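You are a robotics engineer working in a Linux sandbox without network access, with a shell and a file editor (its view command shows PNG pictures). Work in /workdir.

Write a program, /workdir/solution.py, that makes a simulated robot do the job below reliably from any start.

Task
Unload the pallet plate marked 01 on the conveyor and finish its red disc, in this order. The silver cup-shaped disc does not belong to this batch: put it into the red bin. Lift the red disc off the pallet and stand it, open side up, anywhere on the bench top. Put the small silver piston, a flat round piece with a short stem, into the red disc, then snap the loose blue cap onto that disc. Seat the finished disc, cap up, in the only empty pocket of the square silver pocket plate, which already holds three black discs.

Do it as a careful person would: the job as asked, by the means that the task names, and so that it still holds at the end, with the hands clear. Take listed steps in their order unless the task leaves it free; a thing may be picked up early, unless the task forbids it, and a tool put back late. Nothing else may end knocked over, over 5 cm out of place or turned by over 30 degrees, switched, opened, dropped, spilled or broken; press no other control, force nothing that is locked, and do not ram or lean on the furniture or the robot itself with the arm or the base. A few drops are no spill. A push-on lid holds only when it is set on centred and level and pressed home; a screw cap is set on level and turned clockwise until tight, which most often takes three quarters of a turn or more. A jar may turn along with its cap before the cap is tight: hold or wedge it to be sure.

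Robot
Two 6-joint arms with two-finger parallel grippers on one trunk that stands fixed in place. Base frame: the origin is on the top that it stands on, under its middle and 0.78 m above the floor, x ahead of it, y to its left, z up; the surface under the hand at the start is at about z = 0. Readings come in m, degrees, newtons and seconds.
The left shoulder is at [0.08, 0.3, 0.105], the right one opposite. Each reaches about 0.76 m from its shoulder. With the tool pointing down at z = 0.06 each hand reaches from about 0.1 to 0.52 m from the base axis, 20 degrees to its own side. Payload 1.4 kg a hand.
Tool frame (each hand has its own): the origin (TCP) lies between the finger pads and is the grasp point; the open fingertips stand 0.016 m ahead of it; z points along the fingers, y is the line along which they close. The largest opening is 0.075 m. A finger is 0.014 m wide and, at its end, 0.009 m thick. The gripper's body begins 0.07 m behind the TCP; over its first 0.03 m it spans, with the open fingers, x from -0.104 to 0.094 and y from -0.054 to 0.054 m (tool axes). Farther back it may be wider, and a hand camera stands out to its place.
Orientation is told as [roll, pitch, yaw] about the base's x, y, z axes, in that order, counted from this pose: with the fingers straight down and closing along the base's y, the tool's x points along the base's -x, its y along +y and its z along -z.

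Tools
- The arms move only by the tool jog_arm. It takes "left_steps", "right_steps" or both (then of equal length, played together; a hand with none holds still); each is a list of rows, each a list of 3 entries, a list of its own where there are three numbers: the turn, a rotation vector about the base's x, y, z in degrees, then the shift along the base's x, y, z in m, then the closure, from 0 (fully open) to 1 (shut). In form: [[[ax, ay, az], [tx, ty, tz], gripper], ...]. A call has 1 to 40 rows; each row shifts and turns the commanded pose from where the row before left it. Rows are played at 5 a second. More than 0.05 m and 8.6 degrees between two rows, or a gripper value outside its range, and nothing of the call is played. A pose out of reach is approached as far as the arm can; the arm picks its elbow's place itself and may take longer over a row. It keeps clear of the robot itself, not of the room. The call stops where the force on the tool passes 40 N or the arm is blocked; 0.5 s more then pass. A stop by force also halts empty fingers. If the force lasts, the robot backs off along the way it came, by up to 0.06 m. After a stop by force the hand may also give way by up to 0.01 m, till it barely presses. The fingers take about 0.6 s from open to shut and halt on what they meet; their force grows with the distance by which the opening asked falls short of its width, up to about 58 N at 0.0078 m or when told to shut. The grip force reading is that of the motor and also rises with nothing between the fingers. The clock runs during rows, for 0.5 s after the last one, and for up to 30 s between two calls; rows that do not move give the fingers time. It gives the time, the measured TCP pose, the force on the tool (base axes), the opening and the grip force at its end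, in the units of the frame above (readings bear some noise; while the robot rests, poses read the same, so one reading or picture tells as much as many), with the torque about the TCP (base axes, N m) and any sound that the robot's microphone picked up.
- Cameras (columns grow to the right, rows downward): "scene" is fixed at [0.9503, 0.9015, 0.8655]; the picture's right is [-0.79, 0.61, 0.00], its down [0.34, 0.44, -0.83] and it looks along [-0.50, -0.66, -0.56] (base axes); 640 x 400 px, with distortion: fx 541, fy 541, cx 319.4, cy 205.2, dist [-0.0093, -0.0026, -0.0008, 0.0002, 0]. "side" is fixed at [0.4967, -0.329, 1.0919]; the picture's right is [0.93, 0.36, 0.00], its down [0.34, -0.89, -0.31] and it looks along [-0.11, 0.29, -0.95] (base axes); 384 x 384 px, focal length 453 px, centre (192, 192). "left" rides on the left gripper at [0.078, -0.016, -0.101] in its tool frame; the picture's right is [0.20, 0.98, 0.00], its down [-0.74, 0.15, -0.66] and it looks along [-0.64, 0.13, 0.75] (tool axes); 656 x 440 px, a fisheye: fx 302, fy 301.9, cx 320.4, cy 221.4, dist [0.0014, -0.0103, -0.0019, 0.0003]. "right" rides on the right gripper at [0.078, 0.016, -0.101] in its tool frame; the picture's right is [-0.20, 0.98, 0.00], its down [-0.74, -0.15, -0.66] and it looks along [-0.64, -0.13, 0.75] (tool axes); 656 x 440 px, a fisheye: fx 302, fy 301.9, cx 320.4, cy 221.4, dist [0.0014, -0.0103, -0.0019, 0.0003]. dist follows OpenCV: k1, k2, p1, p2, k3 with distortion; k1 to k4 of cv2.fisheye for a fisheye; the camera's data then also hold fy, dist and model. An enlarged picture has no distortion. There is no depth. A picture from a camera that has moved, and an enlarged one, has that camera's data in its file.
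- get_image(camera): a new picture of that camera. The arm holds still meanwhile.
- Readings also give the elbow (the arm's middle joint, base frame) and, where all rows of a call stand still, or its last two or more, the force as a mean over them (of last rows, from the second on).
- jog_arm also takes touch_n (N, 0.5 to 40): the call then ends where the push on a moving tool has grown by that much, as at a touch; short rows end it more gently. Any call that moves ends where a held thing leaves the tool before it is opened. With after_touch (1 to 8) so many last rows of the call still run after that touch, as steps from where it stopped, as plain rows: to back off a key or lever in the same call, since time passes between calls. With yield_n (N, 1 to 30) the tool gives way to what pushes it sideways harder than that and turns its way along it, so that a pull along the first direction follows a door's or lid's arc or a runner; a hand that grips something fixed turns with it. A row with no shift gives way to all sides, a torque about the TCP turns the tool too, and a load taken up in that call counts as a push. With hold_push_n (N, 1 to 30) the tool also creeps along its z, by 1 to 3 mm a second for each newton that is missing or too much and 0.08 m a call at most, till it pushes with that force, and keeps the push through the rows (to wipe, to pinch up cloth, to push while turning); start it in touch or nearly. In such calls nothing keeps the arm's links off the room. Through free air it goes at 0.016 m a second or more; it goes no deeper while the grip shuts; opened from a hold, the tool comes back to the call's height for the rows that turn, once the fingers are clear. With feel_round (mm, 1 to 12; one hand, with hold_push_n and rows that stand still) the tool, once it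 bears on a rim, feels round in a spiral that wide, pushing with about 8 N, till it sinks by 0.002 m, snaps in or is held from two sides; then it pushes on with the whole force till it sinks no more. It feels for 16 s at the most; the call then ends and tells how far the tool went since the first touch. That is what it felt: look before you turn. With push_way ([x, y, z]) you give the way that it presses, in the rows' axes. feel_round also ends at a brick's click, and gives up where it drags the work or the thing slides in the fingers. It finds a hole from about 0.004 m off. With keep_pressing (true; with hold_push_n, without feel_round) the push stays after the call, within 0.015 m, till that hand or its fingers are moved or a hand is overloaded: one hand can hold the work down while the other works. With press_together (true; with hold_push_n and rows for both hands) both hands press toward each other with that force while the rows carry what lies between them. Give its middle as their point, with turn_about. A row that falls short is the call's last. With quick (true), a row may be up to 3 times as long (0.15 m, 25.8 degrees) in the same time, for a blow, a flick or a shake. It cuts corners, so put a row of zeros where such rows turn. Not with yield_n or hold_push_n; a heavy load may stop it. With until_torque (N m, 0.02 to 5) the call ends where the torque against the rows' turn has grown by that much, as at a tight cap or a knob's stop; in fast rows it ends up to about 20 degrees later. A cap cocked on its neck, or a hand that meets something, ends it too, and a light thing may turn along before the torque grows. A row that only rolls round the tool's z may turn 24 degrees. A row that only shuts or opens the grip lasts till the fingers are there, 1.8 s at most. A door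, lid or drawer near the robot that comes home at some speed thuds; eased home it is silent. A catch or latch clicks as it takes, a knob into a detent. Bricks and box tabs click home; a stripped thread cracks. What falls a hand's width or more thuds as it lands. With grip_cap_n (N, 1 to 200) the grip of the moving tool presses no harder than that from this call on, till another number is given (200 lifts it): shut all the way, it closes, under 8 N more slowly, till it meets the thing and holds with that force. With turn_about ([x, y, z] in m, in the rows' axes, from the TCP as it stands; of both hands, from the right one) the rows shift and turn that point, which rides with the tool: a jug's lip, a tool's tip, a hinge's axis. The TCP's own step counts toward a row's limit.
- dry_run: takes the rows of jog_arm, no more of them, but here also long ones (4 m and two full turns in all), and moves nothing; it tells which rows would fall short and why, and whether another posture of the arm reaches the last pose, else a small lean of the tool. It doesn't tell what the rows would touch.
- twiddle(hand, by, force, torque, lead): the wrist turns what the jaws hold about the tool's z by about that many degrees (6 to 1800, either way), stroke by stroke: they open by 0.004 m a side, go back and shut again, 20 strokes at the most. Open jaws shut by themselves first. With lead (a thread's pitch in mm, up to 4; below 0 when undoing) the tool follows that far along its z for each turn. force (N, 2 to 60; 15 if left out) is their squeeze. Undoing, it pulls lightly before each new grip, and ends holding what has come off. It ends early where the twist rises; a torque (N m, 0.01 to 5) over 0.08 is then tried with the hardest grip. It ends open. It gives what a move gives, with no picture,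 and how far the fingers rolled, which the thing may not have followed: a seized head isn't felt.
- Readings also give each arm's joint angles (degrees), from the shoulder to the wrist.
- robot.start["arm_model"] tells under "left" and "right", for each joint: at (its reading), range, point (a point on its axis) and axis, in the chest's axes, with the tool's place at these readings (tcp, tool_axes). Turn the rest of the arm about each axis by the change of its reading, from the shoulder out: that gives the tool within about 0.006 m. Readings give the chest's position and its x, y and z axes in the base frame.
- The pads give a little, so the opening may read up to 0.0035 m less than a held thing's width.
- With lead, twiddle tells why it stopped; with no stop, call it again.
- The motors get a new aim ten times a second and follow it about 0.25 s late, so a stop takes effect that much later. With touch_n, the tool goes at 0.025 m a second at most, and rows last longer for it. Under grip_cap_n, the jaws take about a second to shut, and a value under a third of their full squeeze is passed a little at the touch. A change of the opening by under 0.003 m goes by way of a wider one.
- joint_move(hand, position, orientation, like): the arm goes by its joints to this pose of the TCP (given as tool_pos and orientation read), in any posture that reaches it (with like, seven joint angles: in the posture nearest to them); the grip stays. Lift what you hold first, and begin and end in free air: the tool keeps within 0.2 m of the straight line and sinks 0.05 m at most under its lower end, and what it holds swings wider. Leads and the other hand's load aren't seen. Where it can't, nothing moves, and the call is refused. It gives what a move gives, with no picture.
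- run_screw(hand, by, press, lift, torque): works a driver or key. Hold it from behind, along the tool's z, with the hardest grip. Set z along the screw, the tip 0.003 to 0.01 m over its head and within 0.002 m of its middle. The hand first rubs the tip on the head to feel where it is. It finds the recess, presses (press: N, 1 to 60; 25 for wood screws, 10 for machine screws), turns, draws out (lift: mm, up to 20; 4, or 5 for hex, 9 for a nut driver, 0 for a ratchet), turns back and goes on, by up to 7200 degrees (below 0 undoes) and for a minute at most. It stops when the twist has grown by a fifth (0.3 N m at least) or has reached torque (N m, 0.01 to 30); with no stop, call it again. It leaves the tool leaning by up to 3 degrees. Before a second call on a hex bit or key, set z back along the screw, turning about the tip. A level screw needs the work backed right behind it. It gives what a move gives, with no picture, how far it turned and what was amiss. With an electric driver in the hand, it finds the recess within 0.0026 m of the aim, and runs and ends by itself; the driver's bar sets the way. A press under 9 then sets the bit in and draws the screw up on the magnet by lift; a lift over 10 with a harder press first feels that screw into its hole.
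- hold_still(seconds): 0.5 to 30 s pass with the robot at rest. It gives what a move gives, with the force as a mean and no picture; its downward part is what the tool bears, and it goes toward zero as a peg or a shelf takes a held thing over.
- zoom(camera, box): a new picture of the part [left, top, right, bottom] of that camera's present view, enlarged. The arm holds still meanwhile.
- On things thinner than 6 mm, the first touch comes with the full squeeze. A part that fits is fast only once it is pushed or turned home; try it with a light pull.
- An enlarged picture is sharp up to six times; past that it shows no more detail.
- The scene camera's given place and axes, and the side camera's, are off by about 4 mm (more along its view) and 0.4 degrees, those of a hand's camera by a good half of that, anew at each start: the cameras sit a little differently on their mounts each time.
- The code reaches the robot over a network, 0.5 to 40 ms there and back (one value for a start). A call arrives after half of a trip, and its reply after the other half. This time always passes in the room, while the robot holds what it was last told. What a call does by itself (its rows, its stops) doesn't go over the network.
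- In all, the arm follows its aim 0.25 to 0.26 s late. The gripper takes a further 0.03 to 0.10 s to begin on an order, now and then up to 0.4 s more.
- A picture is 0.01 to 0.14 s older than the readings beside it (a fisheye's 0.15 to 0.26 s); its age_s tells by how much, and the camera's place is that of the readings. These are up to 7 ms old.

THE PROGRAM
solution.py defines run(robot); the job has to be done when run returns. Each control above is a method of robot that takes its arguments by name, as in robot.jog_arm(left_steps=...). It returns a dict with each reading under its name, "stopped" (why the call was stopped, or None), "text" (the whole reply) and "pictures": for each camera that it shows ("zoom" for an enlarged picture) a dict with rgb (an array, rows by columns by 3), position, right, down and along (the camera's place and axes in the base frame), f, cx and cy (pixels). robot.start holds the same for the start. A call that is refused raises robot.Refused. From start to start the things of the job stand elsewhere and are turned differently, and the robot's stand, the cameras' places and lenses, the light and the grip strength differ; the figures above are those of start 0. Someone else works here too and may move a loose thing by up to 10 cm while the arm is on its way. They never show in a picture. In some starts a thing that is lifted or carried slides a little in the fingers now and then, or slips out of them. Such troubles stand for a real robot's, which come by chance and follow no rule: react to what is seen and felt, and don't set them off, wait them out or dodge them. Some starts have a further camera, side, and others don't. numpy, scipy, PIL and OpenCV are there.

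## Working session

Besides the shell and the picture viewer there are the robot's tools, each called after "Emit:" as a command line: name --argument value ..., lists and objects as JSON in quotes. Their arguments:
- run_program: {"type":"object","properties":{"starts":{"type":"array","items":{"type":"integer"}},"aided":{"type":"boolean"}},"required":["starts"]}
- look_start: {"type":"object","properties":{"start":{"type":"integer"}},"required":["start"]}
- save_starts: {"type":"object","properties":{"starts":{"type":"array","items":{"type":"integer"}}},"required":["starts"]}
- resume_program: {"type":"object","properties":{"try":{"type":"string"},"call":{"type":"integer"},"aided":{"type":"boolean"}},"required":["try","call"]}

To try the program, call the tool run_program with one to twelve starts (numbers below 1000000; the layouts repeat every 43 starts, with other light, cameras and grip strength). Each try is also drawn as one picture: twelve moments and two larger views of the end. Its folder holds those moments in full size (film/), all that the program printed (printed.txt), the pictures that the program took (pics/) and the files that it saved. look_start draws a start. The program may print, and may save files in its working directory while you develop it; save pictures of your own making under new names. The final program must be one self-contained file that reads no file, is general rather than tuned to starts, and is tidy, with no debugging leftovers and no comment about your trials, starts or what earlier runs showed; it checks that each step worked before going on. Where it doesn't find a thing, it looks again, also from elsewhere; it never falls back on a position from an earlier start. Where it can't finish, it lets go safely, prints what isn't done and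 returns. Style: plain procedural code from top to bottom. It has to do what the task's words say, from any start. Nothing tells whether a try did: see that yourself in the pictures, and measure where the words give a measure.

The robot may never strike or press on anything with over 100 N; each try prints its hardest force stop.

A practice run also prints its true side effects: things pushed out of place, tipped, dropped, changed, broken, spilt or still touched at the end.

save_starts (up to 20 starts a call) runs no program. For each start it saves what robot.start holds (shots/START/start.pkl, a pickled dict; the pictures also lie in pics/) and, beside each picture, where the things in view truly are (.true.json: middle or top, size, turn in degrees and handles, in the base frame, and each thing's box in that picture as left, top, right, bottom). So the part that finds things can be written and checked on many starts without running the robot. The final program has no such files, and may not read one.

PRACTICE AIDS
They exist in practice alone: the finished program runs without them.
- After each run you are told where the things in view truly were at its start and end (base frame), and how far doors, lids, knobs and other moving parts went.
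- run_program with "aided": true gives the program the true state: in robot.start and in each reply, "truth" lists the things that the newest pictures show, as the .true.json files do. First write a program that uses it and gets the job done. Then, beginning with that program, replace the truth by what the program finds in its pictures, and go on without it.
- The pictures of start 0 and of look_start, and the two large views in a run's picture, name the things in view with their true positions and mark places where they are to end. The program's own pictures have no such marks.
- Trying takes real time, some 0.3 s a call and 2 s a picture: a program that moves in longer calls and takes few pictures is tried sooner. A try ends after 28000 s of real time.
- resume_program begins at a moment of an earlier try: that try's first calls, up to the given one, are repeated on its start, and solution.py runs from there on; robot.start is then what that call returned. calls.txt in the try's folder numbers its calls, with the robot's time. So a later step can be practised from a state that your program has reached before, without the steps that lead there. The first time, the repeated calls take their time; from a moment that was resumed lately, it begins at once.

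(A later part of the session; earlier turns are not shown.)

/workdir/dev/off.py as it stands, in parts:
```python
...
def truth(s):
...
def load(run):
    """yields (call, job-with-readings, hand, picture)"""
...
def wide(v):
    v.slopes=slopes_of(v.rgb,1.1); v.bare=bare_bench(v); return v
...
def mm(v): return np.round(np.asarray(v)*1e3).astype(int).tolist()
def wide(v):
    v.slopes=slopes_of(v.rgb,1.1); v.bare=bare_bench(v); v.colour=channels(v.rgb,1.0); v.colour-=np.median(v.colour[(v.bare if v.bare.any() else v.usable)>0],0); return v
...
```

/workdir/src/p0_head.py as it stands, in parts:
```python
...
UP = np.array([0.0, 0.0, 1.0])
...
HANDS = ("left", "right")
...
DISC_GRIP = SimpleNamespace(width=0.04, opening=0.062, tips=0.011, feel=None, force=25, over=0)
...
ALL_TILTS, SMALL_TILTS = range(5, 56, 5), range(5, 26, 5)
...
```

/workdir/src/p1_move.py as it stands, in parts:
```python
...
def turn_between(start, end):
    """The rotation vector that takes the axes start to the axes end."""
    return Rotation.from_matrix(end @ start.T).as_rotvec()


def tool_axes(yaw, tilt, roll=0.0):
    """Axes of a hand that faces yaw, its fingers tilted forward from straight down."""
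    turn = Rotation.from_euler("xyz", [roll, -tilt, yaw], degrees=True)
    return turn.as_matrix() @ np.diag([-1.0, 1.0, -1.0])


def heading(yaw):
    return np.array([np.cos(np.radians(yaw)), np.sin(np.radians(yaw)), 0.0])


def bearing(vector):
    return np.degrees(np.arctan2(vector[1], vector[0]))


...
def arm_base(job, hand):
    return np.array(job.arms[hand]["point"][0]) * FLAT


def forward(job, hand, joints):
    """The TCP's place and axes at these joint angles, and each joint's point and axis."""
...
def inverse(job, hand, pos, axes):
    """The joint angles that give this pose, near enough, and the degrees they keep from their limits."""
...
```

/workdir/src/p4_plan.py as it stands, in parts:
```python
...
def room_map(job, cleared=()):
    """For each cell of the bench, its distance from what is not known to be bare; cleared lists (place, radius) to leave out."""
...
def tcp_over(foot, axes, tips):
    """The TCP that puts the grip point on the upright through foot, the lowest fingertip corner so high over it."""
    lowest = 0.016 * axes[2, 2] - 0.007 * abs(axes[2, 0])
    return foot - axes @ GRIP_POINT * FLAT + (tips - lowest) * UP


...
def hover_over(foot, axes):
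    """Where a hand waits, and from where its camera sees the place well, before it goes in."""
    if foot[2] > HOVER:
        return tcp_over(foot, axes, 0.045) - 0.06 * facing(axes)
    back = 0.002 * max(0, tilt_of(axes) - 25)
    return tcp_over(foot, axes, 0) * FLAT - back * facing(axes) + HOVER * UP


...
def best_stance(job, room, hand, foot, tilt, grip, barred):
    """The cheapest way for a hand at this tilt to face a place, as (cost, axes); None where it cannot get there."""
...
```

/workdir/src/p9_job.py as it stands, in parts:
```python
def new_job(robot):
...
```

```bash
cd /workdir; cat src/p6_hand.py src/p7_steps.py src/p9_job.py src/dbg.py
```

```text
# ----------------------------------------------------------------- handling

def holding(job):
    """Whether the thing that was taken is still between the fingers."""
    if job.held and abs(opening(job, job.held.hand) - job.held.grip.width + 0.0012) > 0.0035:
        say('LOST', job.held.name, opening(job, job.held.hand))
        job.places.pop(job.held.name, None)
        job.held = None
    return job.held is not None


def held_pose(job):
    pos, axes = pose(job, job.held.hand)
    return pos + axes @ job.held.foot, axes @ job.held.axis


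def take(job, plan, name, grip):
    """Pick up a thing that was just measured, and hover with it; tells whether it is in the hand."""
    hand, axes, foot = plan.hand, plan.axes[0], job.places[name]
    top = 0.04 if name in job.tipped else MM * SHAPES[name].height
    set_opening(job, hand, grip.opening)
    travel(job, hand, hover_over(foot, axes), axes)
    if foot[2] > HOVER:
        closer = measure(job, hand, name, foot, reach=6, depth=0.03)
        foot = foot if closer is None else closer
        settle(job, hand, tcp_over(foot, axes, grip.tips), axes, 0.002)
    else:
        move(job, hand, tcp_over(foot, axes, top + 0.014), axes, step=0.015)
        foot = (measure_tipped if name in job.tipped else measure)(job, hand, name, foot)
        if foot is None:
            return False
        settle(job, hand, tcp_over(foot, axes, top + 0.004), axes)
        if grip.feel is None:
            lower(job, hand, top + 0.004 - grip.tips, force=8, step=0.004, clear=0.012)
        elif lower(job, hand, top + 0.011 - grip.feel, clear=top - grip.feel):
            pos = pose(job, hand)[0]
            say('touch at', pos - tcp_over(foot, axes, grip.feel))
            foot = foot * FLAT + (pos - tcp_over(STILL, axes, grip.feel))[2] * UP
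            settle(job, hand, tcp_over(foot, axes, grip.tips), axes, 0.0006)
    squeeze(job, hand, 0, grip_cap_n=grip.force)
    pos, facing_now = pose(job, hand)
    job.held = SimpleNamespace(name=name.replace(" on the pallet", ""), hand=hand, grip=grip, tilt=plan.tilt,
                               foot=(foot - pos) @ facing_now * [1, 0, 1], axis=UP @ facing_now)
    say('gripped', name, opening(job, hand), job.held.foot)
    if abs(opening(job, hand) - grip.width + 0.0012) > 0.0035:
        job.held = None
        squeeze(job, hand, grip.opening)
    else:
        del job.places[name]
    raise_by(job, hand, 0.015 if foot[2] > HOVER else 0.03)
    move(job, hand, hover_over(foot, axes), axes, step=0.015)
    return holding(job)


def measure_held(job, view, least=0.75):
    """Update how the thing sits in the fingers, if the view shows it clearly."""
    held = job.held
    guess = view.tool_pos + view.tool_axes @ held.foot
    sighting = locate(view, held.name, guess, view.tool_axes @ held.axis, reach=6, depth=0.03, give=3)
    show(view, 'held ' + held.name, sighting, guess, held.name)
    if sighting.fit > least:
        held.foot, held.axis = (sighting.foot - view.tool_pos) @ view.tool_axes, sighting.axis @ view.tool_axes
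    return sighting.fit > least


def carry_to(job, foot, axis=UP, tolerance=0.001):
    """Bring the held thing's foot to this place, with its axis as given."""
    axes = pose(job, job.held.hand)[1]
    now = axes @ job.held.axis
    axes = rotation(unit(np.cross(now, axis)) * np.arccos(min(1, now @ axis))) @ axes
    settle(job, job.held.hand, foot - axes @ job.held.foot, axes, tolerance)


def line_up(job, seat, gap, tolerance, looks=3):
    """Centre the held thing, level, with its foot gap over the foot of seat; tells whether seat is still there."""
    for _ in range(looks):
        carry_to(job, job.places[seat] + gap * UP, tolerance=tolerance)
        if not holding(job):
            return False
        view = close_view(job, job.held.hand, job.places[seat] + (gap / 2 + 0.006) * UP, 0.032 + gap / 2)
        measure_held(job, view, 0.75 if gap > 0.035 else 0.85)
        if measure_in(job, view, seat, job.places[seat]) is None:
            return False
        foot, axis = view.tool_pos + view.tool_axes @ job.held.foot, view.tool_axes @ job.held.axis
        say('line up', foot - job.places[seat], 'lean', lean(axis))
        if apart(foot, job.places[seat]) < tolerance and lean(axis) < 2:
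            break
    return True


def bring(job, seat, extra_tilt=0):
    """Carry the held thing to its seat, which may have been moved meanwhile, and hover over it."""
    held = job.held
    for _ in range(4):
        plan = seat in job.places or search(job, [seat])
        plan = plan and choose(job, [held.hand], [(job.places[seat] + held.grip.over * UP, CLEARED[seat] + 0.015)],
                               held.grip, [held.tilt + extra_tilt])
        if not plan or not holding(job):
            return False
        before = job.places[seat]
        if sight(job, held.hand, seat, tool_axes(bearing(facing(plan.axes[0])), held.tilt)) and apart(job.places[seat], before) < 0.025:
            return holding(job)
    return False


def press(job, hand, force, **options):
    """Push straight down with this force."""
    return play(job, {hand: [(STILL, STILL)] * 10}, hold_push_n=force, push_way=[0, 0, -1], **options)


def release(job, gap=0.006):
    """Open the fingers by gap a side and draw them straight up, clear of the thing."""
    hand, grip = job.held.hand, job.held.grip
    job.held = None
    squeeze(job, hand, grip.width + 2 * gap)
    raise_by(job, hand, 0.035)


def back_out(job, hand):
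    """Go up from the bench to the height at which the hands travel."""
    pos, axes = pose(job, hand)
    if pos[2] < HOVER - 0.01:
        move(job, hand, hover_over(pos * FLAT, axes), axes, step=0.015)


def put_down(job, partners, level=True):
    """Set the held thing on a free place of the bench, handy for partners; tells whether it is seen standing there."""
    hand, name = job.held.hand, job.held.name
    back_out(job, hand)
    for look in (True, False):
        spot, axes = work_spot(job, hand, job.held.tilt, partners)
        say('spot', spot)
        if spot is None:
            return False
        travel(job, hand, hover_over(spot, axes), axes)
        if not holding(job):
            return False
        if look:
            wide_view(job, hand)
    if level:
        measure_held(job, close_view(job, hand, held_pose(job)[0] + 0.01 * UP, 0.04))
    carry_to(job, spot + 0.012 * UP, tolerance=0.003)
    lower(job, hand, 0.026, clear=0.009)
    say('set down', held_pose(job)[0])
    release(job, 0.008)
    job.places[name] = spot
    standing = measure(job, hand, name, spot) is not None
    back_out(job, hand)
    return standing


def turn_over(job, name):
    """Give a tipped disc a turn that lets it drop onto its base or its side; tells whether there was a way to try."""
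    plan = choose_turn(job, name)
    if plan and sight(job, plan.hand, name, plan.axes[0]) and name in job.tipped:
        plan = choose_turn(job, name)
        say('turn', plan and (plan.hand, plan.tilt, plan.end, bearing(facing(plan.axes[0])), plan.cost))
        if plan and take(job, plan, name, DISC_GRIP):
            held = job.held
            middle = held.foot + 0.018 * held.axis
            held.tilt, held.axis = plan.end, UP @ tool_axes(0, plan.end)
            held.foot = middle - 0.024 * held.axis
            del job.tipped[name]
            put_down(job, ["pocket"], level=False)
    return plan is not None and not job.held


def fetch(job, name, grip, seat, tilts=ALL_TILTS):
    """Pick up a thing so that it can go on to seat, by way of a free place where it must; tells whether it is in the hand."""
    for _ in range(2):
        plan = find(job, name, grip, onward=[(job.places[seat] + grip.over * UP, CLEARED[seat] + 0.015)], tilts=tilts)
        if plan and plan.cost < MOST_RISK:
            return take(job, plan, name, grip)
        plan = name in job.places and find(job, name, grip)
        if not plan or not take(job, plan, name, grip) or not put_down(job, [seat]):
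            return False
    return False


# -------------------------------------------------------------------- steps

def discard_silver_disc(job):
    """put the silver disc into the red bin"""
    if not job.pallet and not find_pallet(job) or "bin" not in job.places and not search(job, ["bin"]):
        return False
    hands = [hand for hand in HANDS if apart(job.places["bin"], arm_base(job, hand)) < 0.55] or HANDS
    name = "silver disc on the pallet" if "silver disc on the pallet" in job.places else "silver disc"
    plan = find(job, name, DISC_GRIP, hands)
    if not plan or not take(job, plan, name, DISC_GRIP):
        return False
    hand = plan.hand
    plan = find(job, "bin", DISC_GRIP, [hand], tilts=range(plan.tilt - 20, plan.tilt + 21, 5))
    if not plan or not holding(job):
        return False
    axes = plan.axes[0]
    for _ in range(3):
        middle = job.places["bin"]
        travel(job, hand, hover_over(middle, axes), axes)
        move(job, hand, tcp_over(middle, axes, 0.07), axes, step=0.015)
        if confirm(job, wide_view(job, hand), "bin", middle) and apart(job.places["bin"], middle) < 0.02:
            break
    else:
        return False
    if not holding(job):
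        return False
    lower(job, hand, 0.046, force=6, step=0.004, clear=0.035)
    release(job, 0.004)
    back_out(job, hand)
    return True


def stand_red_disc(job):
    """stand the red disc on the bench"""
    name = "red disc on the pallet" if "red disc on the pallet" in job.places else "red disc"
    plan = find(job, name, DISC_GRIP)
    if plan and name == "red disc":
        return True
    return plan and take(job, plan, name, DISC_GRIP) and put_down(job, ["piston", "cap", "pocket"])


def sunk(job):
    """How far the held part's foot is below the red disc's rim."""
    return job.places["red disc"][2] + 0.025 - held_pose(job)[0][2]


def feel_piston_in(job):
    hand = job.held.hand
    if line_up(job, "red disc", 0.027, 0.0004):
        press(job, hand, 4, feel_round=2.5)


def tip_piston_in(job):
    hand = job.held.hand
    ahead = facing(pose(job, hand)[1])
    rim = job.places["red disc"] + 0.025 * UP
    tipped = np.radians(TIPPING)
    axis = np.cos(tipped) * UP - np.sin(tipped) * ahead
    reach = 0.0145 * (np.cos(tipped) * ahead + np.sin(tipped) * UP)
    carry_to(job, rim - 0.008 * ahead + 0.004 * UP + reach, axis)
    carry_to(job, rim - 0.011 * ahead - 0.002 * UP + reach, axis)
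    shift(job, hand, -0.008 * ahead, step=0.001)
    edge = held_pose(job)[0] - reach - pose(job, hand)[0]
    shift(job, hand, -0.002 * ahead - 0.004 * UP, tipped * np.cross(UP, ahead), step=0.0005, turn_about=edge.tolist(), touch_n=6)
    if sunk(job) < 0.007:
        lower(job, hand, 0.009 - sunk(job), clear=0.002)


def leave_bore(job, hand):
    """Let go of the piston. The fingers have little room in the bore, so they leave it all but shut."""
    job.held = None
    for width in (0.0084, 0.0078, 0.009):
        squeeze(job, hand, 0.012)
        say('opened', opening(job, hand))
        squeeze(job, hand, width)
        raise_by(job, hand, 0.028)
        if measure(job, hand, "red disc", job.places["red disc"]) is not None:
            return
        lower(job, hand, 0.028, step=0.003)


def piston_inside(job):
    """Whether the last close view of the red disc shows its far wall red down to where a grey floor begins."""
    view, foot = job.close, job.places["red disc"]
    rim = max(redness(view, foot, [17.5], [25], range(0, 360, 20)), redness(view, foot, [20], [8, 12], range(140, 221, 20)))
    wall = redness(view, foot, [15], range(14, 18), range(-30, 31, 10))
    floor = redness(view, foot, [9, 10, 11], [11], [-80, -70, -60, -50, 50, 60, 70, 80])
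    say('inside', rim, wall, floor)
    tru('piston', 'disc')
    return floor < 0.45 * rim < wall


def inspect_red_disc(job):
    return find(job, "red disc", PISTON_GRIP, tilts=SMALL_TILTS)


def insert_piston(job):
    """put the piston into the red disc"""
    if "piston" not in job.places or "red disc" not in job.places:
        if not inspect_red_disc(job):
            return False
        if piston_inside(job):
            return True
    if not fetch(job, "piston", PISTON_GRIP, "red disc", SMALL_TILTS) or not bring(job, "red disc", TIPPING):
        return False
    hand = job.held.hand
    for way_in in (tip_piston_in, tip_piston_in, feel_piston_in) * 2:
        if not line_up(job, "red disc", 0.055, 0.002, looks=1):
            return False
        way_in(job)
        if not holding(job):
            return False
        say(way_in.__name__, 'sunk', sunk(job) * 1e3)
        tru('piston', 'disc')
        if sunk(job) > 0.004:
            leave_bore(job, hand)
            back_out(job, hand)
            return inspect_red_disc(job) and piston_inside(job)
        raise_by(job, hand, 0.006, step=0.002)
    return False


def set_cap_on(job):
    """Lay the loose cap on the red disc, centred and level, with a first light push."""
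    if not fetch(job, "cap", CAP_GRIP, "red disc", SMALL_TILTS) or not bring(job, "red disc"):
        return False
    if not piston_inside(job):
        job.done.remove(insert_piston)
        return False
    if not line_up(job, "red disc", 0.04, 0.002, looks=1) or not line_up(job, "red disc", 0.028, 0.0006):
        return False
    hand = job.held.hand
    job.snapped = False
    lower(job, hand, 0.012, clear=0.002)
    press(job, hand, 8)
    say('cap sunk', sunk(job) * 1e3, job.snapped)
    tru('piston', 'cap')
    release(job)
    job.places["covered disc"] = job.places.pop("red disc")
    return True


def centre_cap(job, hand, axes):
    """Cap and disc are equally wide, so a light pinch of both from two sides brings the cap to the middle."""
    for twist in (-40, 40):
        turned = rotation(np.radians(twist) * UP) @ axes
        set_opening(job, hand, DISC_GRIP.opening)
        settle(job, hand, tcp_over(job.places["covered disc"], turned, 0.04), turned, 0.002)
        lower(job, hand, 0.025, force=8, step=0.004, clear=0.02)
        squeeze(job, hand, 0, grip_cap_n=10)
        squeeze(job, hand, DISC_GRIP.opening)
        raise_by(job, hand, 0.035)
        measure(job, hand, "covered disc", job.places["covered disc"])


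def press_cap_home(job, hand, axes, force):
    """Push on the middle of the cap with shut fingers."""
    set_opening(job, hand, 0)
    settle(job, hand, tcp_over(job.places["covered disc"] + 0.004 * facing(axes), axes, 0.037), axes, 0.0015)
    lower(job, hand, 0.014, clear=0.004)
    press(job, hand, force)
    say('pressed', job.snapped)
    tru('piston', 'cap')
    raise_by(job, hand, 0.003, step=0.001)
    raise_by(job, hand, 0.03)


def snap_cap(job):
    """snap the loose cap onto the red disc"""
    if "covered disc" not in job.places and "red disc" not in job.places and not search(job, ["covered disc"]):
        return False
    if "red disc" in job.places:
        if not set_cap_on(job):
            return False
        hand = job.busy
        axes = pose(job, hand)[1]
    else:
        plan = find(job, "covered disc", DISC_GRIP, tilts=SMALL_TILTS)
        if not plan:
            return False
        hand, axes = plan.hand, plan.axes[0]
    for force in (15, 20, 30):
        if job.snapped or measure(job, hand, "covered disc", job.places["covered disc"]) is None:
            break
        view, foot = job.close, job.places["covered disc"]
        if redness(view, foot, [17.5], [25], range(-90, 91, 20)) > 0.5 * redness(view, foot, [20], [8, 12], range(140, 221, 20)):
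            job.places["red disc"] = job.places.pop("covered disc")
            return False
        if force > 15 or locate(view, "finished disc", foot, reach=3, depth=0.03).fit < 0.8:
            say('centre cap')
            centre_cap(job, hand, axes)
        press_cap_home(job, hand, axes, force)
    done = job.snapped and measure(job, hand, "finished disc", job.places["covered disc"]) is not None
    tru('piston', 'disc', 'cap')
    back_out(job, hand)
    return done


def seat_disc(job):
    """seat the finished disc in the empty pocket"""
    if not find(job, "pocket", DISC_GRIP) or not fetch(job, "finished disc", DISC_GRIP, "pocket") or not bring(job, "pocket"):
        return False
    hand = job.held.hand
    for beyond in (0, 0, -0.002, 0.002):
        if not line_up(job, "pocket", 0.036, 0.003):
            return False
        floor = job.places["pocket"]
        carry_to(job, floor + beyond * facing(pose(job, hand)[1]) + 0.012 * UP, tolerance=0.0007)
        lower(job, hand, 0.019, clear=0.009)
        say('in pocket', held_pose(job)[0] - floor)
        tru('piston')
        if holding(job) and held_pose(job)[0][2] < floor[2] + 0.004:
            release(job, 0.004)
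            seated = measure(job, hand, "seated disc", floor, reach=6, depth=0.03) is not None
            tru('piston', 'disc', 'cap')
            back_out(job, hand)
            return seated
        if not job.held:
            return False
        raise_by(job, hand, 0.02)
    return False


def new_job(robot):
    start = robot.start
    job = SimpleNamespace(
        robot=robot, readings=dict(start), arms=start["arm_model"], chest=np.array(start["chest position"]),
        offset={}, doubt={}, closure={}, mount={}, lens={}, views=[], places={}, tipped={}, held=None, pallet=None,
        done=[], close=None, busy=None, snapped=False)
    for hand in HANDS:
        job.offset[hand], job.doubt[hand], job.closure[hand] = np.zeros(7), np.diag(OFFSET_SPREAD ** 2), 0.0
        pos, axes = read_pose(start, hand)
        eye, facing = camera_pose(start["pictures"][hand])
        job.mount[hand] = (eye - pos) @ axes, axes.T @ facing
        job.lens[hand] = make_view(job, hand, start["pictures"][hand])
    return job


def free_hands(job):
    """Set down what is still held, and lift both hands clear."""
    if holding(job):
        put_down(job, ["red disc"])
    if holding(job):
        lower(job, job.held.hand, held_pose(job)[0][2] + 0.01, step=0.004)
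        release(job)
    for hand in HANDS:
        back_out(job, hand)


def run(robot):
    job = new_job(robot)
    search(job, ["red disc on the pallet", "bin", "pocket", "cap", "piston"], least=2)
    steps = [discard_silver_disc, stand_red_disc, insert_piston, snap_cap, seat_disc]
    failures = []
    while len(job.done) < len(steps):
        step = next(step for step in steps if step not in job.done)
        say('=====', step.__name__)
        if step(job):
            job.done.append(step)
            continue
        free_hands(job)
        failures.append(step)
        if failures.count(step) == TRIES:
            break
    for hand in HANDS:
        park(job, hand)
    for step in steps:
        if step not in job.done:
            print("Not done:", step.__doc__)


# ---- dev only
import pickle as _pk, time as _time
class _Log:
    def __init__(s,robot): s.r=robot; s.L=[('start',{},_strip(robot.start))]; s.Refused=robot.Refused; s.start=robot.start; s.truth={}; s.note(robot.start)
    def note(s,r):
        for t in r.get('truth') or []:
            s.truth.setdefault(t['name'],[]).append((len(s.L)-1,t))
    def __getattr__(s,n):
        def f(**k):
            t0=_time.time(); r=getattr(s.r,n)(**k); s.L.append((n,k,dict(_strip(r),real=_time.time()-t0))); s.note(r)
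            ex=[l for l in (r.get('text') or '').split('\n') if l and not l.startswith(('left_','right_','chest','time_s','left joints','right joints'))] if n not in('zoom','get_image') else []
            if ex and "every row is in reach" not in ex[0]: say('      #',' | '.join(ex)[:260])
            return r
        return f
def _strip(r):
    r=dict(r)
    if r.get('pictures'): r['pictures']={c:{k:v for k,v in p.items() if k!='rgb'} for c,p in r['pictures'].items()}
    return r
_RB=[None]; _EX=[]
def say(*a):
    a=[np.round(x*1e3,1).tolist() if isinstance(x,np.ndarray) else round(float(x),3) if isinstance(x,(float,np.floating)) else x for x in a]
    print(len(_RB[0].L)-1 if _RB[0] else 0,*a,file=open('out.txt','a'))
def keep(tag,**k): _EX.append((len(_RB[0].L)-1,tag,k))
_run=run
def run(robot):
    rb=_RB[0]=_Log(robot); t=_time.time(); c=_time.process_time()
    try: _run(rb)
    finally:
        say('real',_time.time()-t,'cpu',_time.process_time()-c); _pk.dump((rb.L,_EX),open('log.pkl','wb'))
def _near(name,foot):
    key={'finished':'disc','tipped':'disc','covered':'disc','seated':'disc','red':'disc','silver':'disc','pocket':'silver plate second pocket'}.get(name.split()[0],name); best=None
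    L=_RB[0].truth.get(key,[]); L=[t for c,t in L if c==L[-1][0]]
    for t in L:
        p=np.array(t.get('centre',t.get('top')))*1.0
        if 'foot_top_z' in t: p[2]=t['foot_top_z'][0]
        if best is None or np.linalg.norm(p-foot)<np.linalg.norm(best[0]-foot): best=(p,t.get('tilt'))
    return best
def show(view,tag,s,guess,name=None):
    name=name or tag; b=_near(name,s.foot); name=tag if tag in SHAPES else name
    say('   fit',view.hand[0],tag,s.fit,s.foot,'ax',np.degrees(s.axis[:2]).round(1).tolist(),'d',s.foot-guess,*(['err',np.round((s.foot-b[0])*1e3).astype(int).tolist(),b[1]] if b else []))
    keep('fit',name=name,label=tag,fit=s.fit,px=outline(view,SHAPES[name].edges,s.foot,s.axis)[0],guess=(guess-view.eye)@view.axes,foot=(s.foot-view.eye)@view.axes,axis=s.axis@view.axes,up=UP@view.axes,usable=np.packbits(view.usable))
def tru(*names):
    r=_RB[0].L[-1][2].get('truth') or []
    say('   TRUE',[(t['name'],t['centre'],t['tilt']) for t in r if t['name'] in names and t['centre'][2]<.1 and not(t['name']=='disc' and t['size'][2]<.024)])
```

```bash
cd /workdir; cat dev/off.py; cat dev/sub.py; cat dev/sum.py; ls dev runs 2>/dev/null | head -80; python - <<'E'
exec(open('dev/off.py').read())
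t=truth(3)
for x in t: print(x if isinstance(t,list) else (x,t[x]))
E
```

```text
import pickle,glob,json,os,time,sys
for _f in sorted(glob.glob('/workdir/src/p*.py')): exec(compile(open(_f).read(),_f,'exec'))
def say(*a): pass
def keep(*a,**k): pass
def truth(s):
    T={}
    for f in glob.glob(f'/workdir/shots/{s%43}/pics/*.true.json'):
        for t in json.load(open(f))['things']:
            p=np.array(t.get('centre',t.get('top'))); n=t['name']
            if n=='piston': T['piston']=p*FLAT
            if 'second pocket' in n: T['pocket']=p; T['cap']=p*FLAT+[-.097,-.193,0]
            if n=='rejects bin': T['bin']=p*FLAT; T['binyaw']=t['yaw']
            if n=='disc' and p[2]>.1: T.setdefault('d',[]).append(p*FLAT+.149*UP)
    d=sorted(T.pop('d'),key=lambda p:p[1]); T['silver']=d[0]; T['red']=d[-1]
    return T
def load(run):
    """yields (call, job-with-readings, hand, picture)"""
    L=pickle.load(open(run+'/log.pkl','rb')); L,EX=L if isinstance(L,tuple) else (L,[]); files=sorted(glob.glob(run+'/pics/*.png')); st=dict(L[0][2]); st['pictures']=dict(st['pictures'])
    if 'arm_model' not in st: st=pickle.load(open(f"/workdir/shots/{int(run.split('start')[1])%43}/start.pkl",'rb'))
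    else:
        for c in HANDS: st['pictures'][c]=dict(st['pictures'][c],rgb=cv2.imread(run+f'/pics/000_{c}.png')[:,:,::-1])
    job=new_job(SimpleNamespace(start=st)); files=[f for f in files if not os.path.basename(f).startswith('000_')]; out=[]; i=0
    for n,(name,k,r) in enumerate(L):
        if n==0: continue
        job.readings.update({a:b for a,b in r.items() if a.startswith(('left','right'))})
        if name in('get_image','zoom'):
            f=files[i]; i+=1
            if k['camera'] in HANDS:
                pic=dict(list(r['pictures'].values())[0],rgb=cv2.imread(f)[:,:,::-1].copy())
                v=make_view(job,k['camera'],pic); v.call=n; v.file=f; v.truth=r.get('truth'); out.append(v)
    return job,out,L,EX
def wide(v):
    v.slopes=slopes_of(v.rgb,1.1); v.bare=bare_bench(v); return v
def tile(ims,cols,out,sc=1):
    ims=[cv2.resize(i,None,fx=sc,fy=sc,interpolation=cv2.INTER_AREA) if sc!=1 else i for i in ims]
    H=max(i.shape[0] for i in ims);W=max(i.shape[1] for i in ims)
    ims=[cv2.copyMakeBorder(i,0,H-i.shape[0],0,W-i.shape[1],0) for i in ims]
    while len(ims)%cols: ims.append(np.zeros_like(ims[0]))
    cv2.imwrite('/workdir/tmp/'+out,np.vstack([np.hstack(ims[i:i+cols]) for i in range(0,len(ims),cols)]))
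def mm(v): return np.round(np.asarray(v)*1e3).astype(int).tolist()
def wide(v):
    v.slopes=slopes_of(v.rgb,1.1); v.bare=bare_bench(v); v.colour=channels(v.rgb,1.0); v.colour-=np.median(v.colour[(v.bare if v.bare.any() else v.usable)>0],0); return v
def show(*a,**k): pass
def tru(*a): pass
def sub(f,a,b):
    f='/workdir/src/'+[n for n in __import__('os').listdir('/workdir/src') if n.startswith(f)][0]
    s=open(f).read(); assert s.count(a)==1,(f,a,s.count(a)); open(f,'w').write(s.replace(a,b))
def func(f,name,new):
    import re
    f='/workdir/src/'+[n for n in __import__('os').listdir('/workdir/src') if n.startswith(f)][0]
    s=open(f).read(); m=re.search(r'^def '+name+r'\(.*?(?=\n\n\n|\Z)',s,re.S|re.M); assert m,name
    open(f,'w').write((s[:m.start()]+new.strip('\n')+s[m.end():]).replace('\n\n\n\n\n\n','\n\n\n').rstrip('\n')+'\n')
import sys,glob,re
for run in sorted(glob.glob('/workdir/runs/'+sys.argv[1]+'*')):
    try: T=open(run+'/out.txt').read().split('\n')
    except Exception: print(run,'no log'); continue
    ev=[]
    for l in T:
        n=l.split(' ')[0]
        if '=====' in l: ev.append(n+':'+l.split()[-1].split('_')[0].upper())
        elif 'LOST' in l: ev.append(n+':LOST-'+l.split()[2])
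        elif 'thud' in l: ev.append(n+':thud')
        elif 'gripped' in l and float(l.split('[')[0].split()[-1])<.003: ev.append(n+':missed')
        elif 'piston_in sunk' in l: ev.append(l.split()[1][:3]+'%.0f'%float(l.split()[-1]))
        elif 'cap sunk' in l: ev.append('cap%.1f'%float(l.split()[-2])+l.split()[-1][0])
        elif ' pressed ' in l: ev.append('press'+l.split()[-1][0])
        elif 'centre cap' in l: ev.append('centre')
        elif 'in pocket' in l: ev.append('pk'+l.split('pocket ')[1].replace(' ',''))
        elif ' turn ' in l and '#' not in l: ev.append(n+':turn')
        elif 'set down' in l: ev.append('down')
        elif 'BLOCKED' in l: ev.append('blk')
        elif '#' in l and 'stopped' in l and 'changed by as much' not in l and 'left the tool' not in l: ev.append(n+':STOP('+l.split('): ')[-1][:30]+')')
        elif '#' in l and 'out of reach' in l: ev.append(n+':reach')
        elif ' plan ' in l and '#' not in l:
            c=float(l.split(']')[-1].split()[0])
            if c>.8: ev.append(n+':risk%.1f'%c)
        elif ' real ' in l: ev.append('| %s calls %.0fs'%(n,float(l.split()[2])))
    print(run.split('/')[-1],' '.join(ev))
dev:
cal.py
cal2.py
calls.py
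cat.py
kin.py
lay.py
mont.py
o.sh
off.py
ov.py
prof.py
see.py
sub.py
sum.py
t1.py
t2.py
t3.py
t4.py
t5.py
t6.py
t7.py
unwrap.py
vis.py
x1.py
x2.py
x3.py
x4.py
x5.py
x6.py
x7.py
x8.py
x9.py
xlib.py

runs:
004_start0
005_start23
005_start28
006_start28
007_start28
008_start28
009_start28
010_start28
011_start28
012_start28
013_start28
014_start28
015_start20
015_start27
015_start3
015_start36
015_start38
015_start9
016_start28
016_start9
017_start28
017_start9
018_start28
018_start9
019_start28
020_start28
020_start3
021_start14
021_start4
022_start0
022_start12
022_start28
022_start5
023_start48
023_start5
024_start0
024_start1
024_start20
024_start27
024_start3
024_start36
('bin', array([ 0.567, -0.34 ,  0.   ]))
('binyaw', 0.0)
('piston', array([0.414, 0.201, 0.   ]))
('pocket', array([ 0.544, -0.027,  0.008]))
('cap', array([ 0.447, -0.22 ,  0.   ]))
('silver', array([ 0.564, -0.165,  0.149]))
('red', array([ 0.564, -0.039,  0.149]))
```

```bash
cd /workdir; python - <<'E'
exec(open('dev/off.py').read())
for s in range(43):
    t=truth(s); mid=(t['red']+t['silver'])/2
    print(s,'mid',mm(mid[:2]),'pk',mm(t['pocket'][:2]),'rel',mm((t['pocket']-mid)[:2]),'pis',mm(t['piston'][:2]),'rel',mm((t['piston']-mid)[:2]),'bin',mm(t['bin'][:2]),'cap~',mm(t['cap'][:2]))
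E
cat shots/3/pics/000_scene.true.json | python -c "
import json,sys
for t in json.load(sys.stdin)['things']: print({k:v for k,v in t.items() if k!='box'})"
```

```text
0 mid [564, 48] pk [347, -49] rel [-217, -97] pis [416, 50] rel [-148, 2] bin [306, -375] cap~ [250, -242]
1 mid [564, 48] pk [530, 123] rel [-34, 75] pis [404, 262] rel [-160, 214] bin [479, -170] cap~ [433, -70]
2 mid [564, -2] pk [347, -56] rel [-217, -54] pis [278, 37] rel [-286, 39] bin [384, -297] cap~ [250, -249]
3 mid [564, -102] pk [544, -27] rel [-20, 75] pis [414, 201] rel [-150, 303] bin [567, -340] cap~ [447, -220]
4 mid [564, 48] pk [347, 86] rel [-217, 38] pis [257, 314] rel [-307, 266] bin [422, -331] cap~ [250, -107]
5 mid [564, -2] pk [294, 73] rel [-270, 75] pis [206, 74] rel [-358, 76] bin [383, -287] cap~ [197, -120]
6 mid [564, -52] pk [347, 166] rel [-217, 218] pis [244, 232] rel [-320, 284] bin [428, -161] cap~ [250, -27]
7 mid [564, -2] pk [523, 73] rel [-41, 75] pis [396, 220] rel [-168, 222] bin [546, -240] cap~ [426, -120]
8 mid [564, -2] pk [347, 22] rel [-217, 24] pis [420, 160] rel [-144, 162] bin [412, -277] cap~ [250, -171]
9 mid [564, 98] pk [286, 173] rel [-278, 75] pis [256, 392] rel [-308, 294] bin [216, -159] cap~ [189, -20]
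10 mid [564, 48] pk [347, 158] rel [-217, 110] pis [339, 340] rel [-225, 292] bin [302, -265] cap~ [250, -35]
11 mid [564, -52] pk [402, 23] rel [-162, 75] pis [331, 123] rel [-233, 175] bin [424, -369] cap~ [305, -170]
12 mid [514, -152] pk [297, 96] rel [-217, 248] pis [185, 92] rel [-329, 244] bin [401, -179] cap~ [200, -97]
13 mid [564, -2] pk [486, 73] rel [-78, 75] pis [302, 264] rel [-262, 266] bin [509, -240] cap~ [389, -120]
14 mid [514, 48] pk [297, -9] rel [-217, -57] pis [213, 172] rel [-301, 124] bin [260, -333] cap~ [200, -202]
15 mid [564, -2] pk [410, 73] rel [-154, 75] pis [410, 185] rel [-154, 187] bin [395, -278] cap~ [313, -120]
16 mid [564, -2] pk [347, 171] rel [-217, 173] pis [330, 368] rel [-234, 370] bin [371, -280] cap~ [250, -22]
17 mid [564, -202] pk [347, -9] rel [-217, 193] pis [162, 93] rel [-402, 295] bin [224, -336] cap~ [250, -202]
18 mid [514, 48] pk [404, 123] rel [-110, 75] pis [391, 197] rel [-123, 149] bin [445, -127] cap~ [307, -70]
19 mid [564, -2] pk [347, -6] rel [-217, -4] pis [223, 121] rel [-341, 123] bin [370, -338] cap~ [250, -199]
20 mid [564, -2] pk [213, 73] rel [-351, 75] pis [116, 122] rel [-448, 124] bin [280, -295] cap~ [116, -120]
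21 mid [564, -102] pk [347, 49] rel [-217, 151] pis [175, 226] rel [-389, 328] bin [418, -306] cap~ [250, -144]
22 mid [564, -2] pk [385, 73] rel [-179, 75] pis [204, 166] rel [-360, 168] bin [365, -276] cap~ [288, -120]
23 mid [564, 48] pk [347, 26] rel [-217, -22] pis [377, 104] rel [-187, 56] bin [334, -395] cap~ [250, -167]
24 mid [564, -2] pk [463, 73] rel [-101, 75] pis [301, 234] rel [-263, 236] bin [343, -265] cap~ [366, -120]
25 mid [564, 48] pk [347, -21] rel [-217, -69] pis [357, 55] rel [-207, 7] bin [318, -359] cap~ [250, -214]
26 mid [564, -2] pk [347, 41] rel [-217, 43] pis [278, 121] rel [-286, 123] bin [465, -227] cap~ [250, -152]
27 mid [564, -302] pk [289, -227] rel [-275, 75] pis [221, -58] rel [-343, 244] bin [186, -616] cap~ [192, -420]
28 mid [564, 48] pk [347, 21] rel [-217, -27] pis [318, 94] rel [-246, 46] bin [405, -270] cap~ [250, -172]
29 mid [564, -2] pk [514, 73] rel [-50, 75] pis [426, 139] rel [-138, 141] bin [419, -251] cap~ [417, -120]
30 mid [564, -2] pk [347, 22] rel [-217, 24] pis [355, 267] rel [-209, 269] bin [299, -340] cap~ [250, -171]
31 mid [564, -2] pk [347, 205] rel [-217, 207] pis [392, 299] rel [-172, 301] bin [359, -246] cap~ [250, 12]
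32 mid [564, 48] pk [517, 123] rel [-47, 75] pis [386, 242] rel [-178, 194] bin [472, -187] cap~ [420, -70]
33 mid [564, -2] pk [347, -96] rel [-217, -94] pis [401, 16] rel [-163, 18] bin [243, -428] cap~ [250, -289]
34 mid [564, -2] pk [347, -110] rel [-217, -108] pis [309, 63] rel [-255, 65] bin [259, -410] cap~ [250, -303]
35 mid [564, -102] pk [347, 14] rel [-217, 116] pis [173, 200] rel [-391, 302] bin [327, -424] cap~ [250, -179]
36 mid [564, -2] pk [524, 73] rel [-40, 75] pis [458, 97] rel [-106, 99] bin [547, -240] cap~ [427, -120]
37 mid [564, -2] pk [347, -52] rel [-217, -50] pis [226, 4] rel [-338, 6] bin [405, -324] cap~ [250, -245]
38 mid [564, -52] pk [347, 166] rel [-217, 218] pis [238, 316] rel [-326, 368] bin [456, -79] cap~ [250, -27]
39 mid [564, 48] pk [310, 123] rel [-254, 75] pis [131, 204] rel [-433, 156] bin [390, -117] cap~ [213, -70]
40 mid [564, -2] pk [347, 26] rel [-217, 28] pis [246, 9] rel [-318, 11] bin [399, -284] cap~ [250, -167]
41 mid [564, 48] pk [496, 123] rel [-68, 75] pis [338, 160] rel [-226, 112] bin [404, -256] cap~ [399, -70]
42 mid [514, 48] pk [297, 174] rel [-217, 126] pis [225, 159] rel [-289, 111] bin [194, -168] cap~ [200, -19]
{'name': 'disc', 'centre': [0.564, -0.165, 0.161], 'size': [0.04, 0.04, 0.025], 'yaw': 0.0, 'tilt': 0, 'foot_top_z': [0.149, 0.174]}
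{'name': 'rejects bin', 'centre': [0.567, -0.34, 0.025], 'size': [0.15, 0.1, 0.05], 'yaw': 0.0, 'tilt': 0, 'foot_top_z': [0.0, 0.05]}
{'name': 'disc', 'centre': [0.564, -0.039, 0.161], 'size': [0.04, 0.04, 0.025], 'yaw': 0.0, 'tilt': 0, 'foot_top_z': [0.149, 0.174]}
{'name': 'work bench', 'top': [0.225, 0.25, 0.0], 'size': [0.57, 1.76], 'yaw': 0.0}
{'name': 'piston', 'centre': [0.414, 0.201, 0.008], 'size': [0.029, 0.029, 0.016], 'yaw': 81.0, 'tilt': 0, 'foot_top_z': [0.0, 0.016]}
{'name': 'silver plate second pocket', 'top': [0.544, -0.027, 0.008], 'size': [0.044, 0.044], 'yaw': 0.0}
{'name': 'conveyor start button', 'centre': [0.432, 0.288, 0.06], 'handles': [[0.432, 0.288, 0.063]], 'moves': 'slides', 'axis': [0.0, 0.0, -1.0], 'now': -0.0, 'shut_open': [0.0, 0.004]}
{'name': 'belt speed dial', 'centre': [0.441, 0.335, 0.064], 'handles': [[0.441, 0.335, 0.069]], 'moves': 'turns', 'axis': [0.0, 0.0, -1.0], 'pivot': [0.441, 0.335, 0.055], 'now': 0.0, 'shut_open': [-45.0, 45.0]}
{'name': 'conveyor stop button', 'centre': [0.432, 0.249, 0.06], 'handles': [[0.432, 0.249, 0.063]], 'moves': 'slides', 'axis': [0.0, 0.0, -1.0], 'now': -0.0, 'shut_open': [0.0, 0.004]}
{'name': 'emergency stop', 'centre': [0.49, 0.249, 0.081], 'handles': [[0.49, 0.249, 0.086]], 'moves': 'slides', 'axis': [0.0, 0.0, -1.0], 'now': 0.0, 'shut_open': [0.0, 0.008]}
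{'name': 'destination switch', 'centre': [0.443, 0.403, 0.064], 'handles': [[0.443, 0.403, 0.069]], 'moves': 'turns', 'axis': [0.0, 0.0, -1.0], 'pivot': [0.443, 0.403, 0.055], 'now': -45.0, 'shut_open': [-45.0, 45.0]}
{'name': 'cap', 'centre': [0.447, -0.22, 0.004], 'size': [0.04, 0.04, 0.008], 'yaw': 0.0, 'tilt': 0, 'foot_top_z': [0.0, 0.008]}
{'name': 'main switch', 'centre': [0.496, 0.403, 0.064], 'handles': [[0.496, 0.403, 0.069]], 'moves': 'turns', 'axis': [0.0, 0.0, -1.0], 'pivot': [0.496, 0.403, 0.055], 'now': 90.0, 'shut_open': [0.0, 90.0]}
{'name': 'disc tray', 'centre': [0.265, 0.4, 0.008], 'size': [0.124, 0.124, 0.015], 'yaw': 0.0, 'tilt': 0, 'foot_top_z': [0.0, 0.015]}
{'name': 'pallet gate', 'centre': [0.471, 0.5, 0.135], 'handles': [[0.436, 0.5, 0.154]], 'moves': 'slides', 'axis': [1.0, 0.0, 0.0], 'now': 0.0, 'shut_open': [0.0, 0.024]}
{'name': 'disc', 'centre': [0.544, -0.093, 0.019], 'size': [0.04, 0.04, 0.022], 'yaw': 0.0, 'tilt': 0, 'foot_top_z': [0.008, 0.031]}
```

View /workdir/shots/3/pics/000_scene.png

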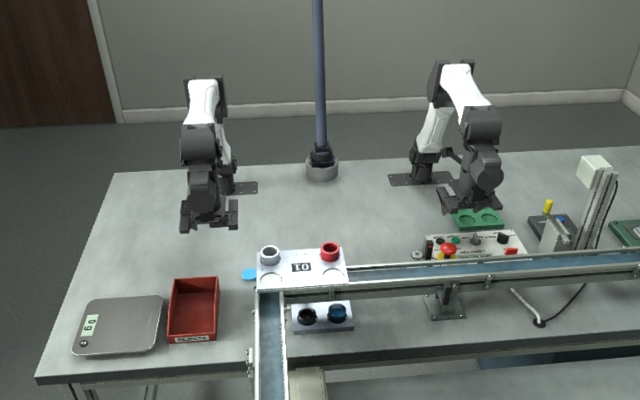

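```bash
cd /workdir; cut -c1-210 runs/024_start27/out.txt | head -90
```

```text
2 confirm left red disc on the pallet None []
2 confirm left bin None [(0.71, [176.0, -532.0, 0.0])]
2 confirm left pocket None []
2 confirm left cap None []
2 confirm left piston None [(0.69, [218.0, -27.0, 0.0]), (0.63, [282.0, -298.0, 0.0]), (0.59, [170.0, -331.0, 0.0])]
3    fit l piston 0.841 [219.0, -38.1, -8.5] ax [1.6, -4.3] d [1.4, -11.3, -8.5] err [-2, 20, -9] 0
3      -> [223.4, -48.0, 0.1] offset [0.0, -0.4, 0.0, -0.4, -0.9, -0.3, 0.0]
4 confirm right red disc on the pallet None [(0.97, [583.0, -228.0, 150.0])]
5    fit r red disc on the pallet 0.852 [568.3, -231.6, 154.4] ax [0.6, -1.3] d [-14.6, -3.8, 4.1] err [4, 7, 5] 0
5      -> [568.2, -235.8, 149.3] offset [0.0, 0.1, 0.0, 0.1, -0.4, 0.9, -0.1]
5 confirm right pocket None []
5 confirm right cap None [(0.24, [348.0, -229.0, 38.0])]
6    fit r cap 0.883 [354.7, -223.0, 29.8] ax [0.0, -0.3] d [6.6, 5.7, -8.3] err [0, 4, 3] 0
8 confirm left pocket None [(0.58, [527.0, 341.0, 8.0]), (0.51, [569.0, 352.0, 8.0])]
9    fit l pocket 0.316 [533.9, 346.3, 4.9] ax [1.9, 0.1] d [7.3, 5.4, -3.1] err [245, 573, -3] None
10    fit l pocket 0.189 [503.3, 346.6, 49.5] ax [9.6, 1.1] d [-65.7, -5.5, 41.5] err [214, 574, 42] None
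10 confirm left cap None [(0.96, [347.0, -254.0, 2.0]), (0.0, [357.0, 431.0, 0.0])]
11    fit l cap 0.714 [336.3, -224.2, 18.4] ax [3.5, 2.5] d [-10.8, 29.8, 16.3] err [-19, 3, -9] 0
12    fit l cap 0.87 [504.7, 567.1, -214.0] ax [4.8, 2.0] d [147.5, 136.4, -214.0] err [150, 794, -241] 0
13 confirm right pocket None [(0.69, [282.0, -230.0, 8.0]), (0.52, [556.0, 72.0, 8.0])]
14    fit r pocket 0.8 [277.4, -228.7, 19.3] ax [2.8, 2.1] d [-4.8, 1.0, 11.3] err [-12, -2, 11] None
14    empty [-0.02, 0.0, 0.0]
14      -> [277.4, -228.7, 19.3] offset [0.0, 0.1, 0.0, 0.1, -0.4, 0.9, -0.1]
14 confirm right cap None [(0.28, [340.0, -230.0, 36.0])]
15    fit r cap 0.974 [349.5, -228.1, 25.0] ax [1.5, -0.3] d [9.0, 1.6, -11.2] err [-6, -1, -2] 0
17 confirm left cap None []
18 confirm right cap None [(0.38, [340.0, -233.0, 31.0])]
19    fit r cap 0.974 [349.4, -233.5, 21.6] ax [1.9, 0.1] d [9.5, -0.3, -9.3] err [-6, -6, -5] 0
21 confirm left cap None [(0.52, [338.0, -217.0, 24.0]), (0.0, [372.0, 442.0, 0.0])]
22    fit l cap 0.883 [341.1, -212.7, 26.1] ax [1.4, -0.9] d [3.3, 4.0, 1.8] err [-14, 14, -1] 0
23    fit l cap 0.974 [506.2, 575.9, -166.2] ax [-7.2, -10.2] d [134.5, 134.1, -166.2] err [151, 803, -193] 0
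24 confirm right cap None [(0.17, [342.0, -229.0, 41.0])]
25    fit r cap 0.974 [352.0, -224.2, 27.9] ax [0.9, -0.1] d [10.3, 5.3, -13.5] err [-3, 3, 1] 0
27 confirm left cap None []
28 confirm right cap None []
30 confirm left cap None []
31 confirm right cap None []
31 ===== discard_silver_disc
31 ===== discard_silver_disc
31 ===== discard_silver_disc
33 real 112.502 cpu 10.383
```

```bash
cd /workdir; sed -n '/insert_piston/,$p' runs/024_start3/out.txt | cut -c1-190 | head -50
```

```text
65 ===== insert_piston
67       # left hand would fall short: row 14, 15, 16 (row 14: the arm would meet the other arm; short by 0.045 m and 6.0 degrees; no clear posture reaches the last pose from here; it does w
67 plan left 25 [30, 0] 0.429 
70 confirm left piston [419.9, 198.5, -0.0] [(0.74, [422.0, 206.0, 0.0])]
71    fit l piston 0.841 [419.7, 206.3, 1.1] ax [2.0, -1.5] d [-2.2, 0.5, 1.1] err [6, 5, 1] 0
71      -> [420.9, 205.9, 0.1] offset [0.0, 0.2, 0.0, 0.2, -1.8, 0.8, -0.0]
73 plan left 25 [15, 0] 2.198 
74 plan left 25 [30] 0.339 
76 confirm left piston [420.9, 205.9, 0.1] [(0.73, [422.0, 206.0, 0.0])]
77    fit l piston 0.875 [420.7, 206.2, 0.4] ax [2.0, -1.5] d [-1.4, 0.6, 0.4] err [7, 5, 0] 0
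77      -> [421.1, 206.0, 0.1] offset [0.0, 0.2, 0.0, 0.2, -1.9, 0.8, 0.1]
78 plan left 40 [60] 0.996 
81    fit l piston 0.898 [417.5, 207.4, -5.6] ax [1.8, -0.3] d [-3.6, 1.4, -5.8] err [4, 6, -6] 0
81      -> [420.6, 209.0, -1.1] offset [0.0, -0.3, 0.0, 0.2, -2.0, 1.6, 0.8]
82       # stops so far: 1, the hardest at 63 N | stopped in row 2 (left hand): the force on the tool passed its limit at 63 N (the readings are from after the stop); the commanded pose is n
83       # stops so far: 2, the hardest at 63 N | stopped in row 2 (left hand): the force on the tool passed its limit at 52 N (the readings are from after the stop); the commanded pose is n
84       # stops so far: 3, the hardest at 63 N | stopped in row 2 (left hand): the force on the tool passed its limit at 49 N (the readings are from after the stop); the commanded pose is n
85       # stops so far: 4, the hardest at 63 N | stopped in row 2 (left hand): the force on the tool passed its limit at 46 N (the readings are from after the stop); the commanded pose is n
86       # stops so far: 5, the hardest at 63 N | stopped in row 2 (left hand): the force on the tool passed its limit at 46 N (the readings are from after the stop); the commanded pose is n
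87       # stops so far: 6, the hardest at 63 N | stopped in row 2 (left hand): the force on the tool passed its limit at 46 N (the readings are from after the stop); the commanded pose is n
88       # stops so far: 6, the hardest at 63 N | stopped in row 3 (left hand): the force on the tool changed by as much as was asked; the commanded pose now lies on the row's line, as far a
89       # stops so far: 6, the hardest at 63 N | stopped in row 5 (left hand): the force on the tool changed by as much as was asked; the commanded pose now lies on the row's line, as far a
90       # stops so far: 6, the hardest at 63 N | stopped in row 6 (left hand): the force on the tool changed by as much as was asked; the commanded pose now lies on the row's line, as far a
90 touch at [-4.3, -6.1, 43.1]
91       # stops so far: 6, the hardest at 63 N
92       # stops so far: 6, the hardest at 63 N
93       # stops so far: 6, the hardest at 63 N
94       # stops so far: 6, the hardest at 63 N
95       # stops so far: 6, the hardest at 63 N
96       # stops so far: 6, the hardest at 63 N
97       # stops so far: 6, the hardest at 63 N
97 gripped piston 0.0 [10.3, -0.0, 22.1]
98       # stops so far: 6, the hardest at 63 N
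99       # stops so far: 6, the hardest at 63 N
100       # stops so far: 6, the hardest at 63 N
100 ===== insert_piston
102 plan left 25 [30, 0] 0.44 
103       # stops so far: 6, the hardest at 63 N
104 confirm left piston [420.6, 209.0, -1.1] [(0.68, [427.0, 207.0, 0.0]), (0.21, [564.0, 200.0, 0.0])]
105    fit l piston 0.886 [423.4, 207.1, 3.4] ax [1.1, -1.9] d [-3.8, 0.5, 3.4] err [9, 6, 3] 0
105      -> [421.6, 208.5, 1.0] offset [0.0, -0.2, 0.0, 0.5, -1.9, 1.9, 1.2]
107 plan left 25 [45, 0] 2.229 
108 plan left 30 [15] 0.324 
109       # stops so far: 6, the hardest at 63 N
110 confirm left piston [421.6, 208.5, 1.0] [(0.72, [426.0, 209.0, 0.0])]
111    fit l piston 0.852 [422.5, 208.8, 1.5] ax [0.8, -2.0] d [-3.1, -0.3, 1.5] err [8, 8, 1] 0
111      -> [421.0, 209.0, 0.4] offset [0.0, -0.2, 0.0, 0.7, -1.9, 1.9, 1.3]
112 plan left 35 [60] 0.966 
113       # stops so far: 6, the hardest at 63 N
114       # stops so far: 6, the hardest at 63 N
```

```bash
cd /workdir; cat > dev/t8.py <<'E'
exec(open('dev/off.py').read())
job,V,L,EX=load('runs/024_start27')
job.views=[wide(v) for v in V if v.fisheye is not None]
foot=np.array([.5682,-.2358,.1493])
room=room_map(job,[(foot,.045)])
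for hand in HANDS:
  for tilt in ALL_TILTS:
    arm=foot-arm_base(job,hand); axes=tool_axes(bearing(arm),tilt)
    print(hand,tilt,[round(inverse(job,hand,p,axes)[1],1) for p in (tcp_over(foot,axes,.031),hover_over(foot,axes))], best_stance(job,room,hand,foot,tilt,DISC_GRIP,[]) is not None)
print([ (n,k if n!='jog_arm' else '') for n,k,r in L[28:]])
E
python dev/t8.py; cat runs/024_start27/printed.txt
```

```text
left 5 [np.float64(-8.0), np.float64(-10.4)] False
left 10 [np.float64(-8.0), np.float64(-8.0)] False
left 15 [np.float64(-8.0), np.float64(-8.0)] False
left 20 [np.float64(-8.0), np.float64(-8.0)] False
left 25 [np.float64(-8.0), np.float64(-8.0)] False
left 30 [np.float64(-8.0), np.float64(-8.0)] False
left 35 [np.float64(-8.0), np.float64(-8.0)] False
left 40 [np.float64(-8.0), np.float64(-8.0)] False
left 45 [np.float64(-8.0), np.float64(-8.0)] False
left 50 [np.float64(-8.0), np.float64(-8.0)] False
left 55 [np.float64(-8.0), np.float64(-8.0)] False
right 5 [np.float64(-196.0), np.float64(-200.2)] False
right 10 [np.float64(-192.2), np.float64(-196.6)] False
right 15 [np.float64(-188.3), np.float64(-192.9)] False
right 20 [np.float64(-184.3), np.float64(-189.2)] False
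right 25 [np.float64(-180.2), np.float64(-185.3)] False
right 30 [np.float64(-176.0), np.float64(-181.3)] False
right 35 [np.float64(-171.6), np.float64(-177.2)] False
right 40 [np.float64(-167.0), np.float64(-173.0)] False
right 45 [np.float64(-162.3), np.float64(-168.6)] False
right 50 [np.float64(-157.3), np.float64(-163.9)] False
right 55 [np.float64(-152.1), np.float64(-159.0)] False
[('get_image', {'camera': 'right'}), ('jog_arm', ''), ('get_image', {'camera': 'left'}), ('get_image', {'camera': 'right'}), ('jog_arm', ''), ('jog_arm', '')]
Not done: put the silver disc into the red bin
Not done: stand the red disc on the bench
Not done: put the piston into the red disc
Not done: snap the loose cap onto the red disc
Not done: seat the finished disc in the empty pocket
```

```bash
cd /workdir; cat > dev/t8.py <<'E'
exec(open('dev/off.py').read())
np.set_printoptions(precision=3,suppress=True,linewidth=150)
for s in range(43):
    st=pickle.load(open(f'shots/{s}/start.pkl','rb'))
    job=new_job(SimpleNamespace(start=st))
    out=[]
    for hand in HANDS:
        errs=[]
        for yaw,r,z,t,tw in [(0,.5,.17,40,0),(30,.3,.03,10,40),(-40,.25,.1,20,-60)]:
            pos=arm_base(job,hand)+r*heading(yaw)+z*UP; axes=tool_axes(yaw+tw,t)
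            j,m=inverse(job,hand,pos,axes); p,a=forward(job,hand,j)[:2]
            errs.append((round(np.linalg.norm(p-pos)*1e3),round(np.degrees(np.linalg.norm(turn_between(a,axes))))))
        out.append((np.round(job.arms[hand]['at']).astype(int).tolist(),max(errs)))
    if s in(0,27) or max(o[1][0] for o in out)>12: print(s,out)
E
python dev/t8.py
```

```text
0 [([0, 25, 0, 76, 79, 90, 0], (0, 0)), ([0, 25, 0, 73, 82, 90, 0], (0, 0))]
27 [([0, 25, 0, 73, 83, 90, 1], (0, 0)), ([-59, 1, 0, 102, 76, 90, -59], (441, 0))]
```

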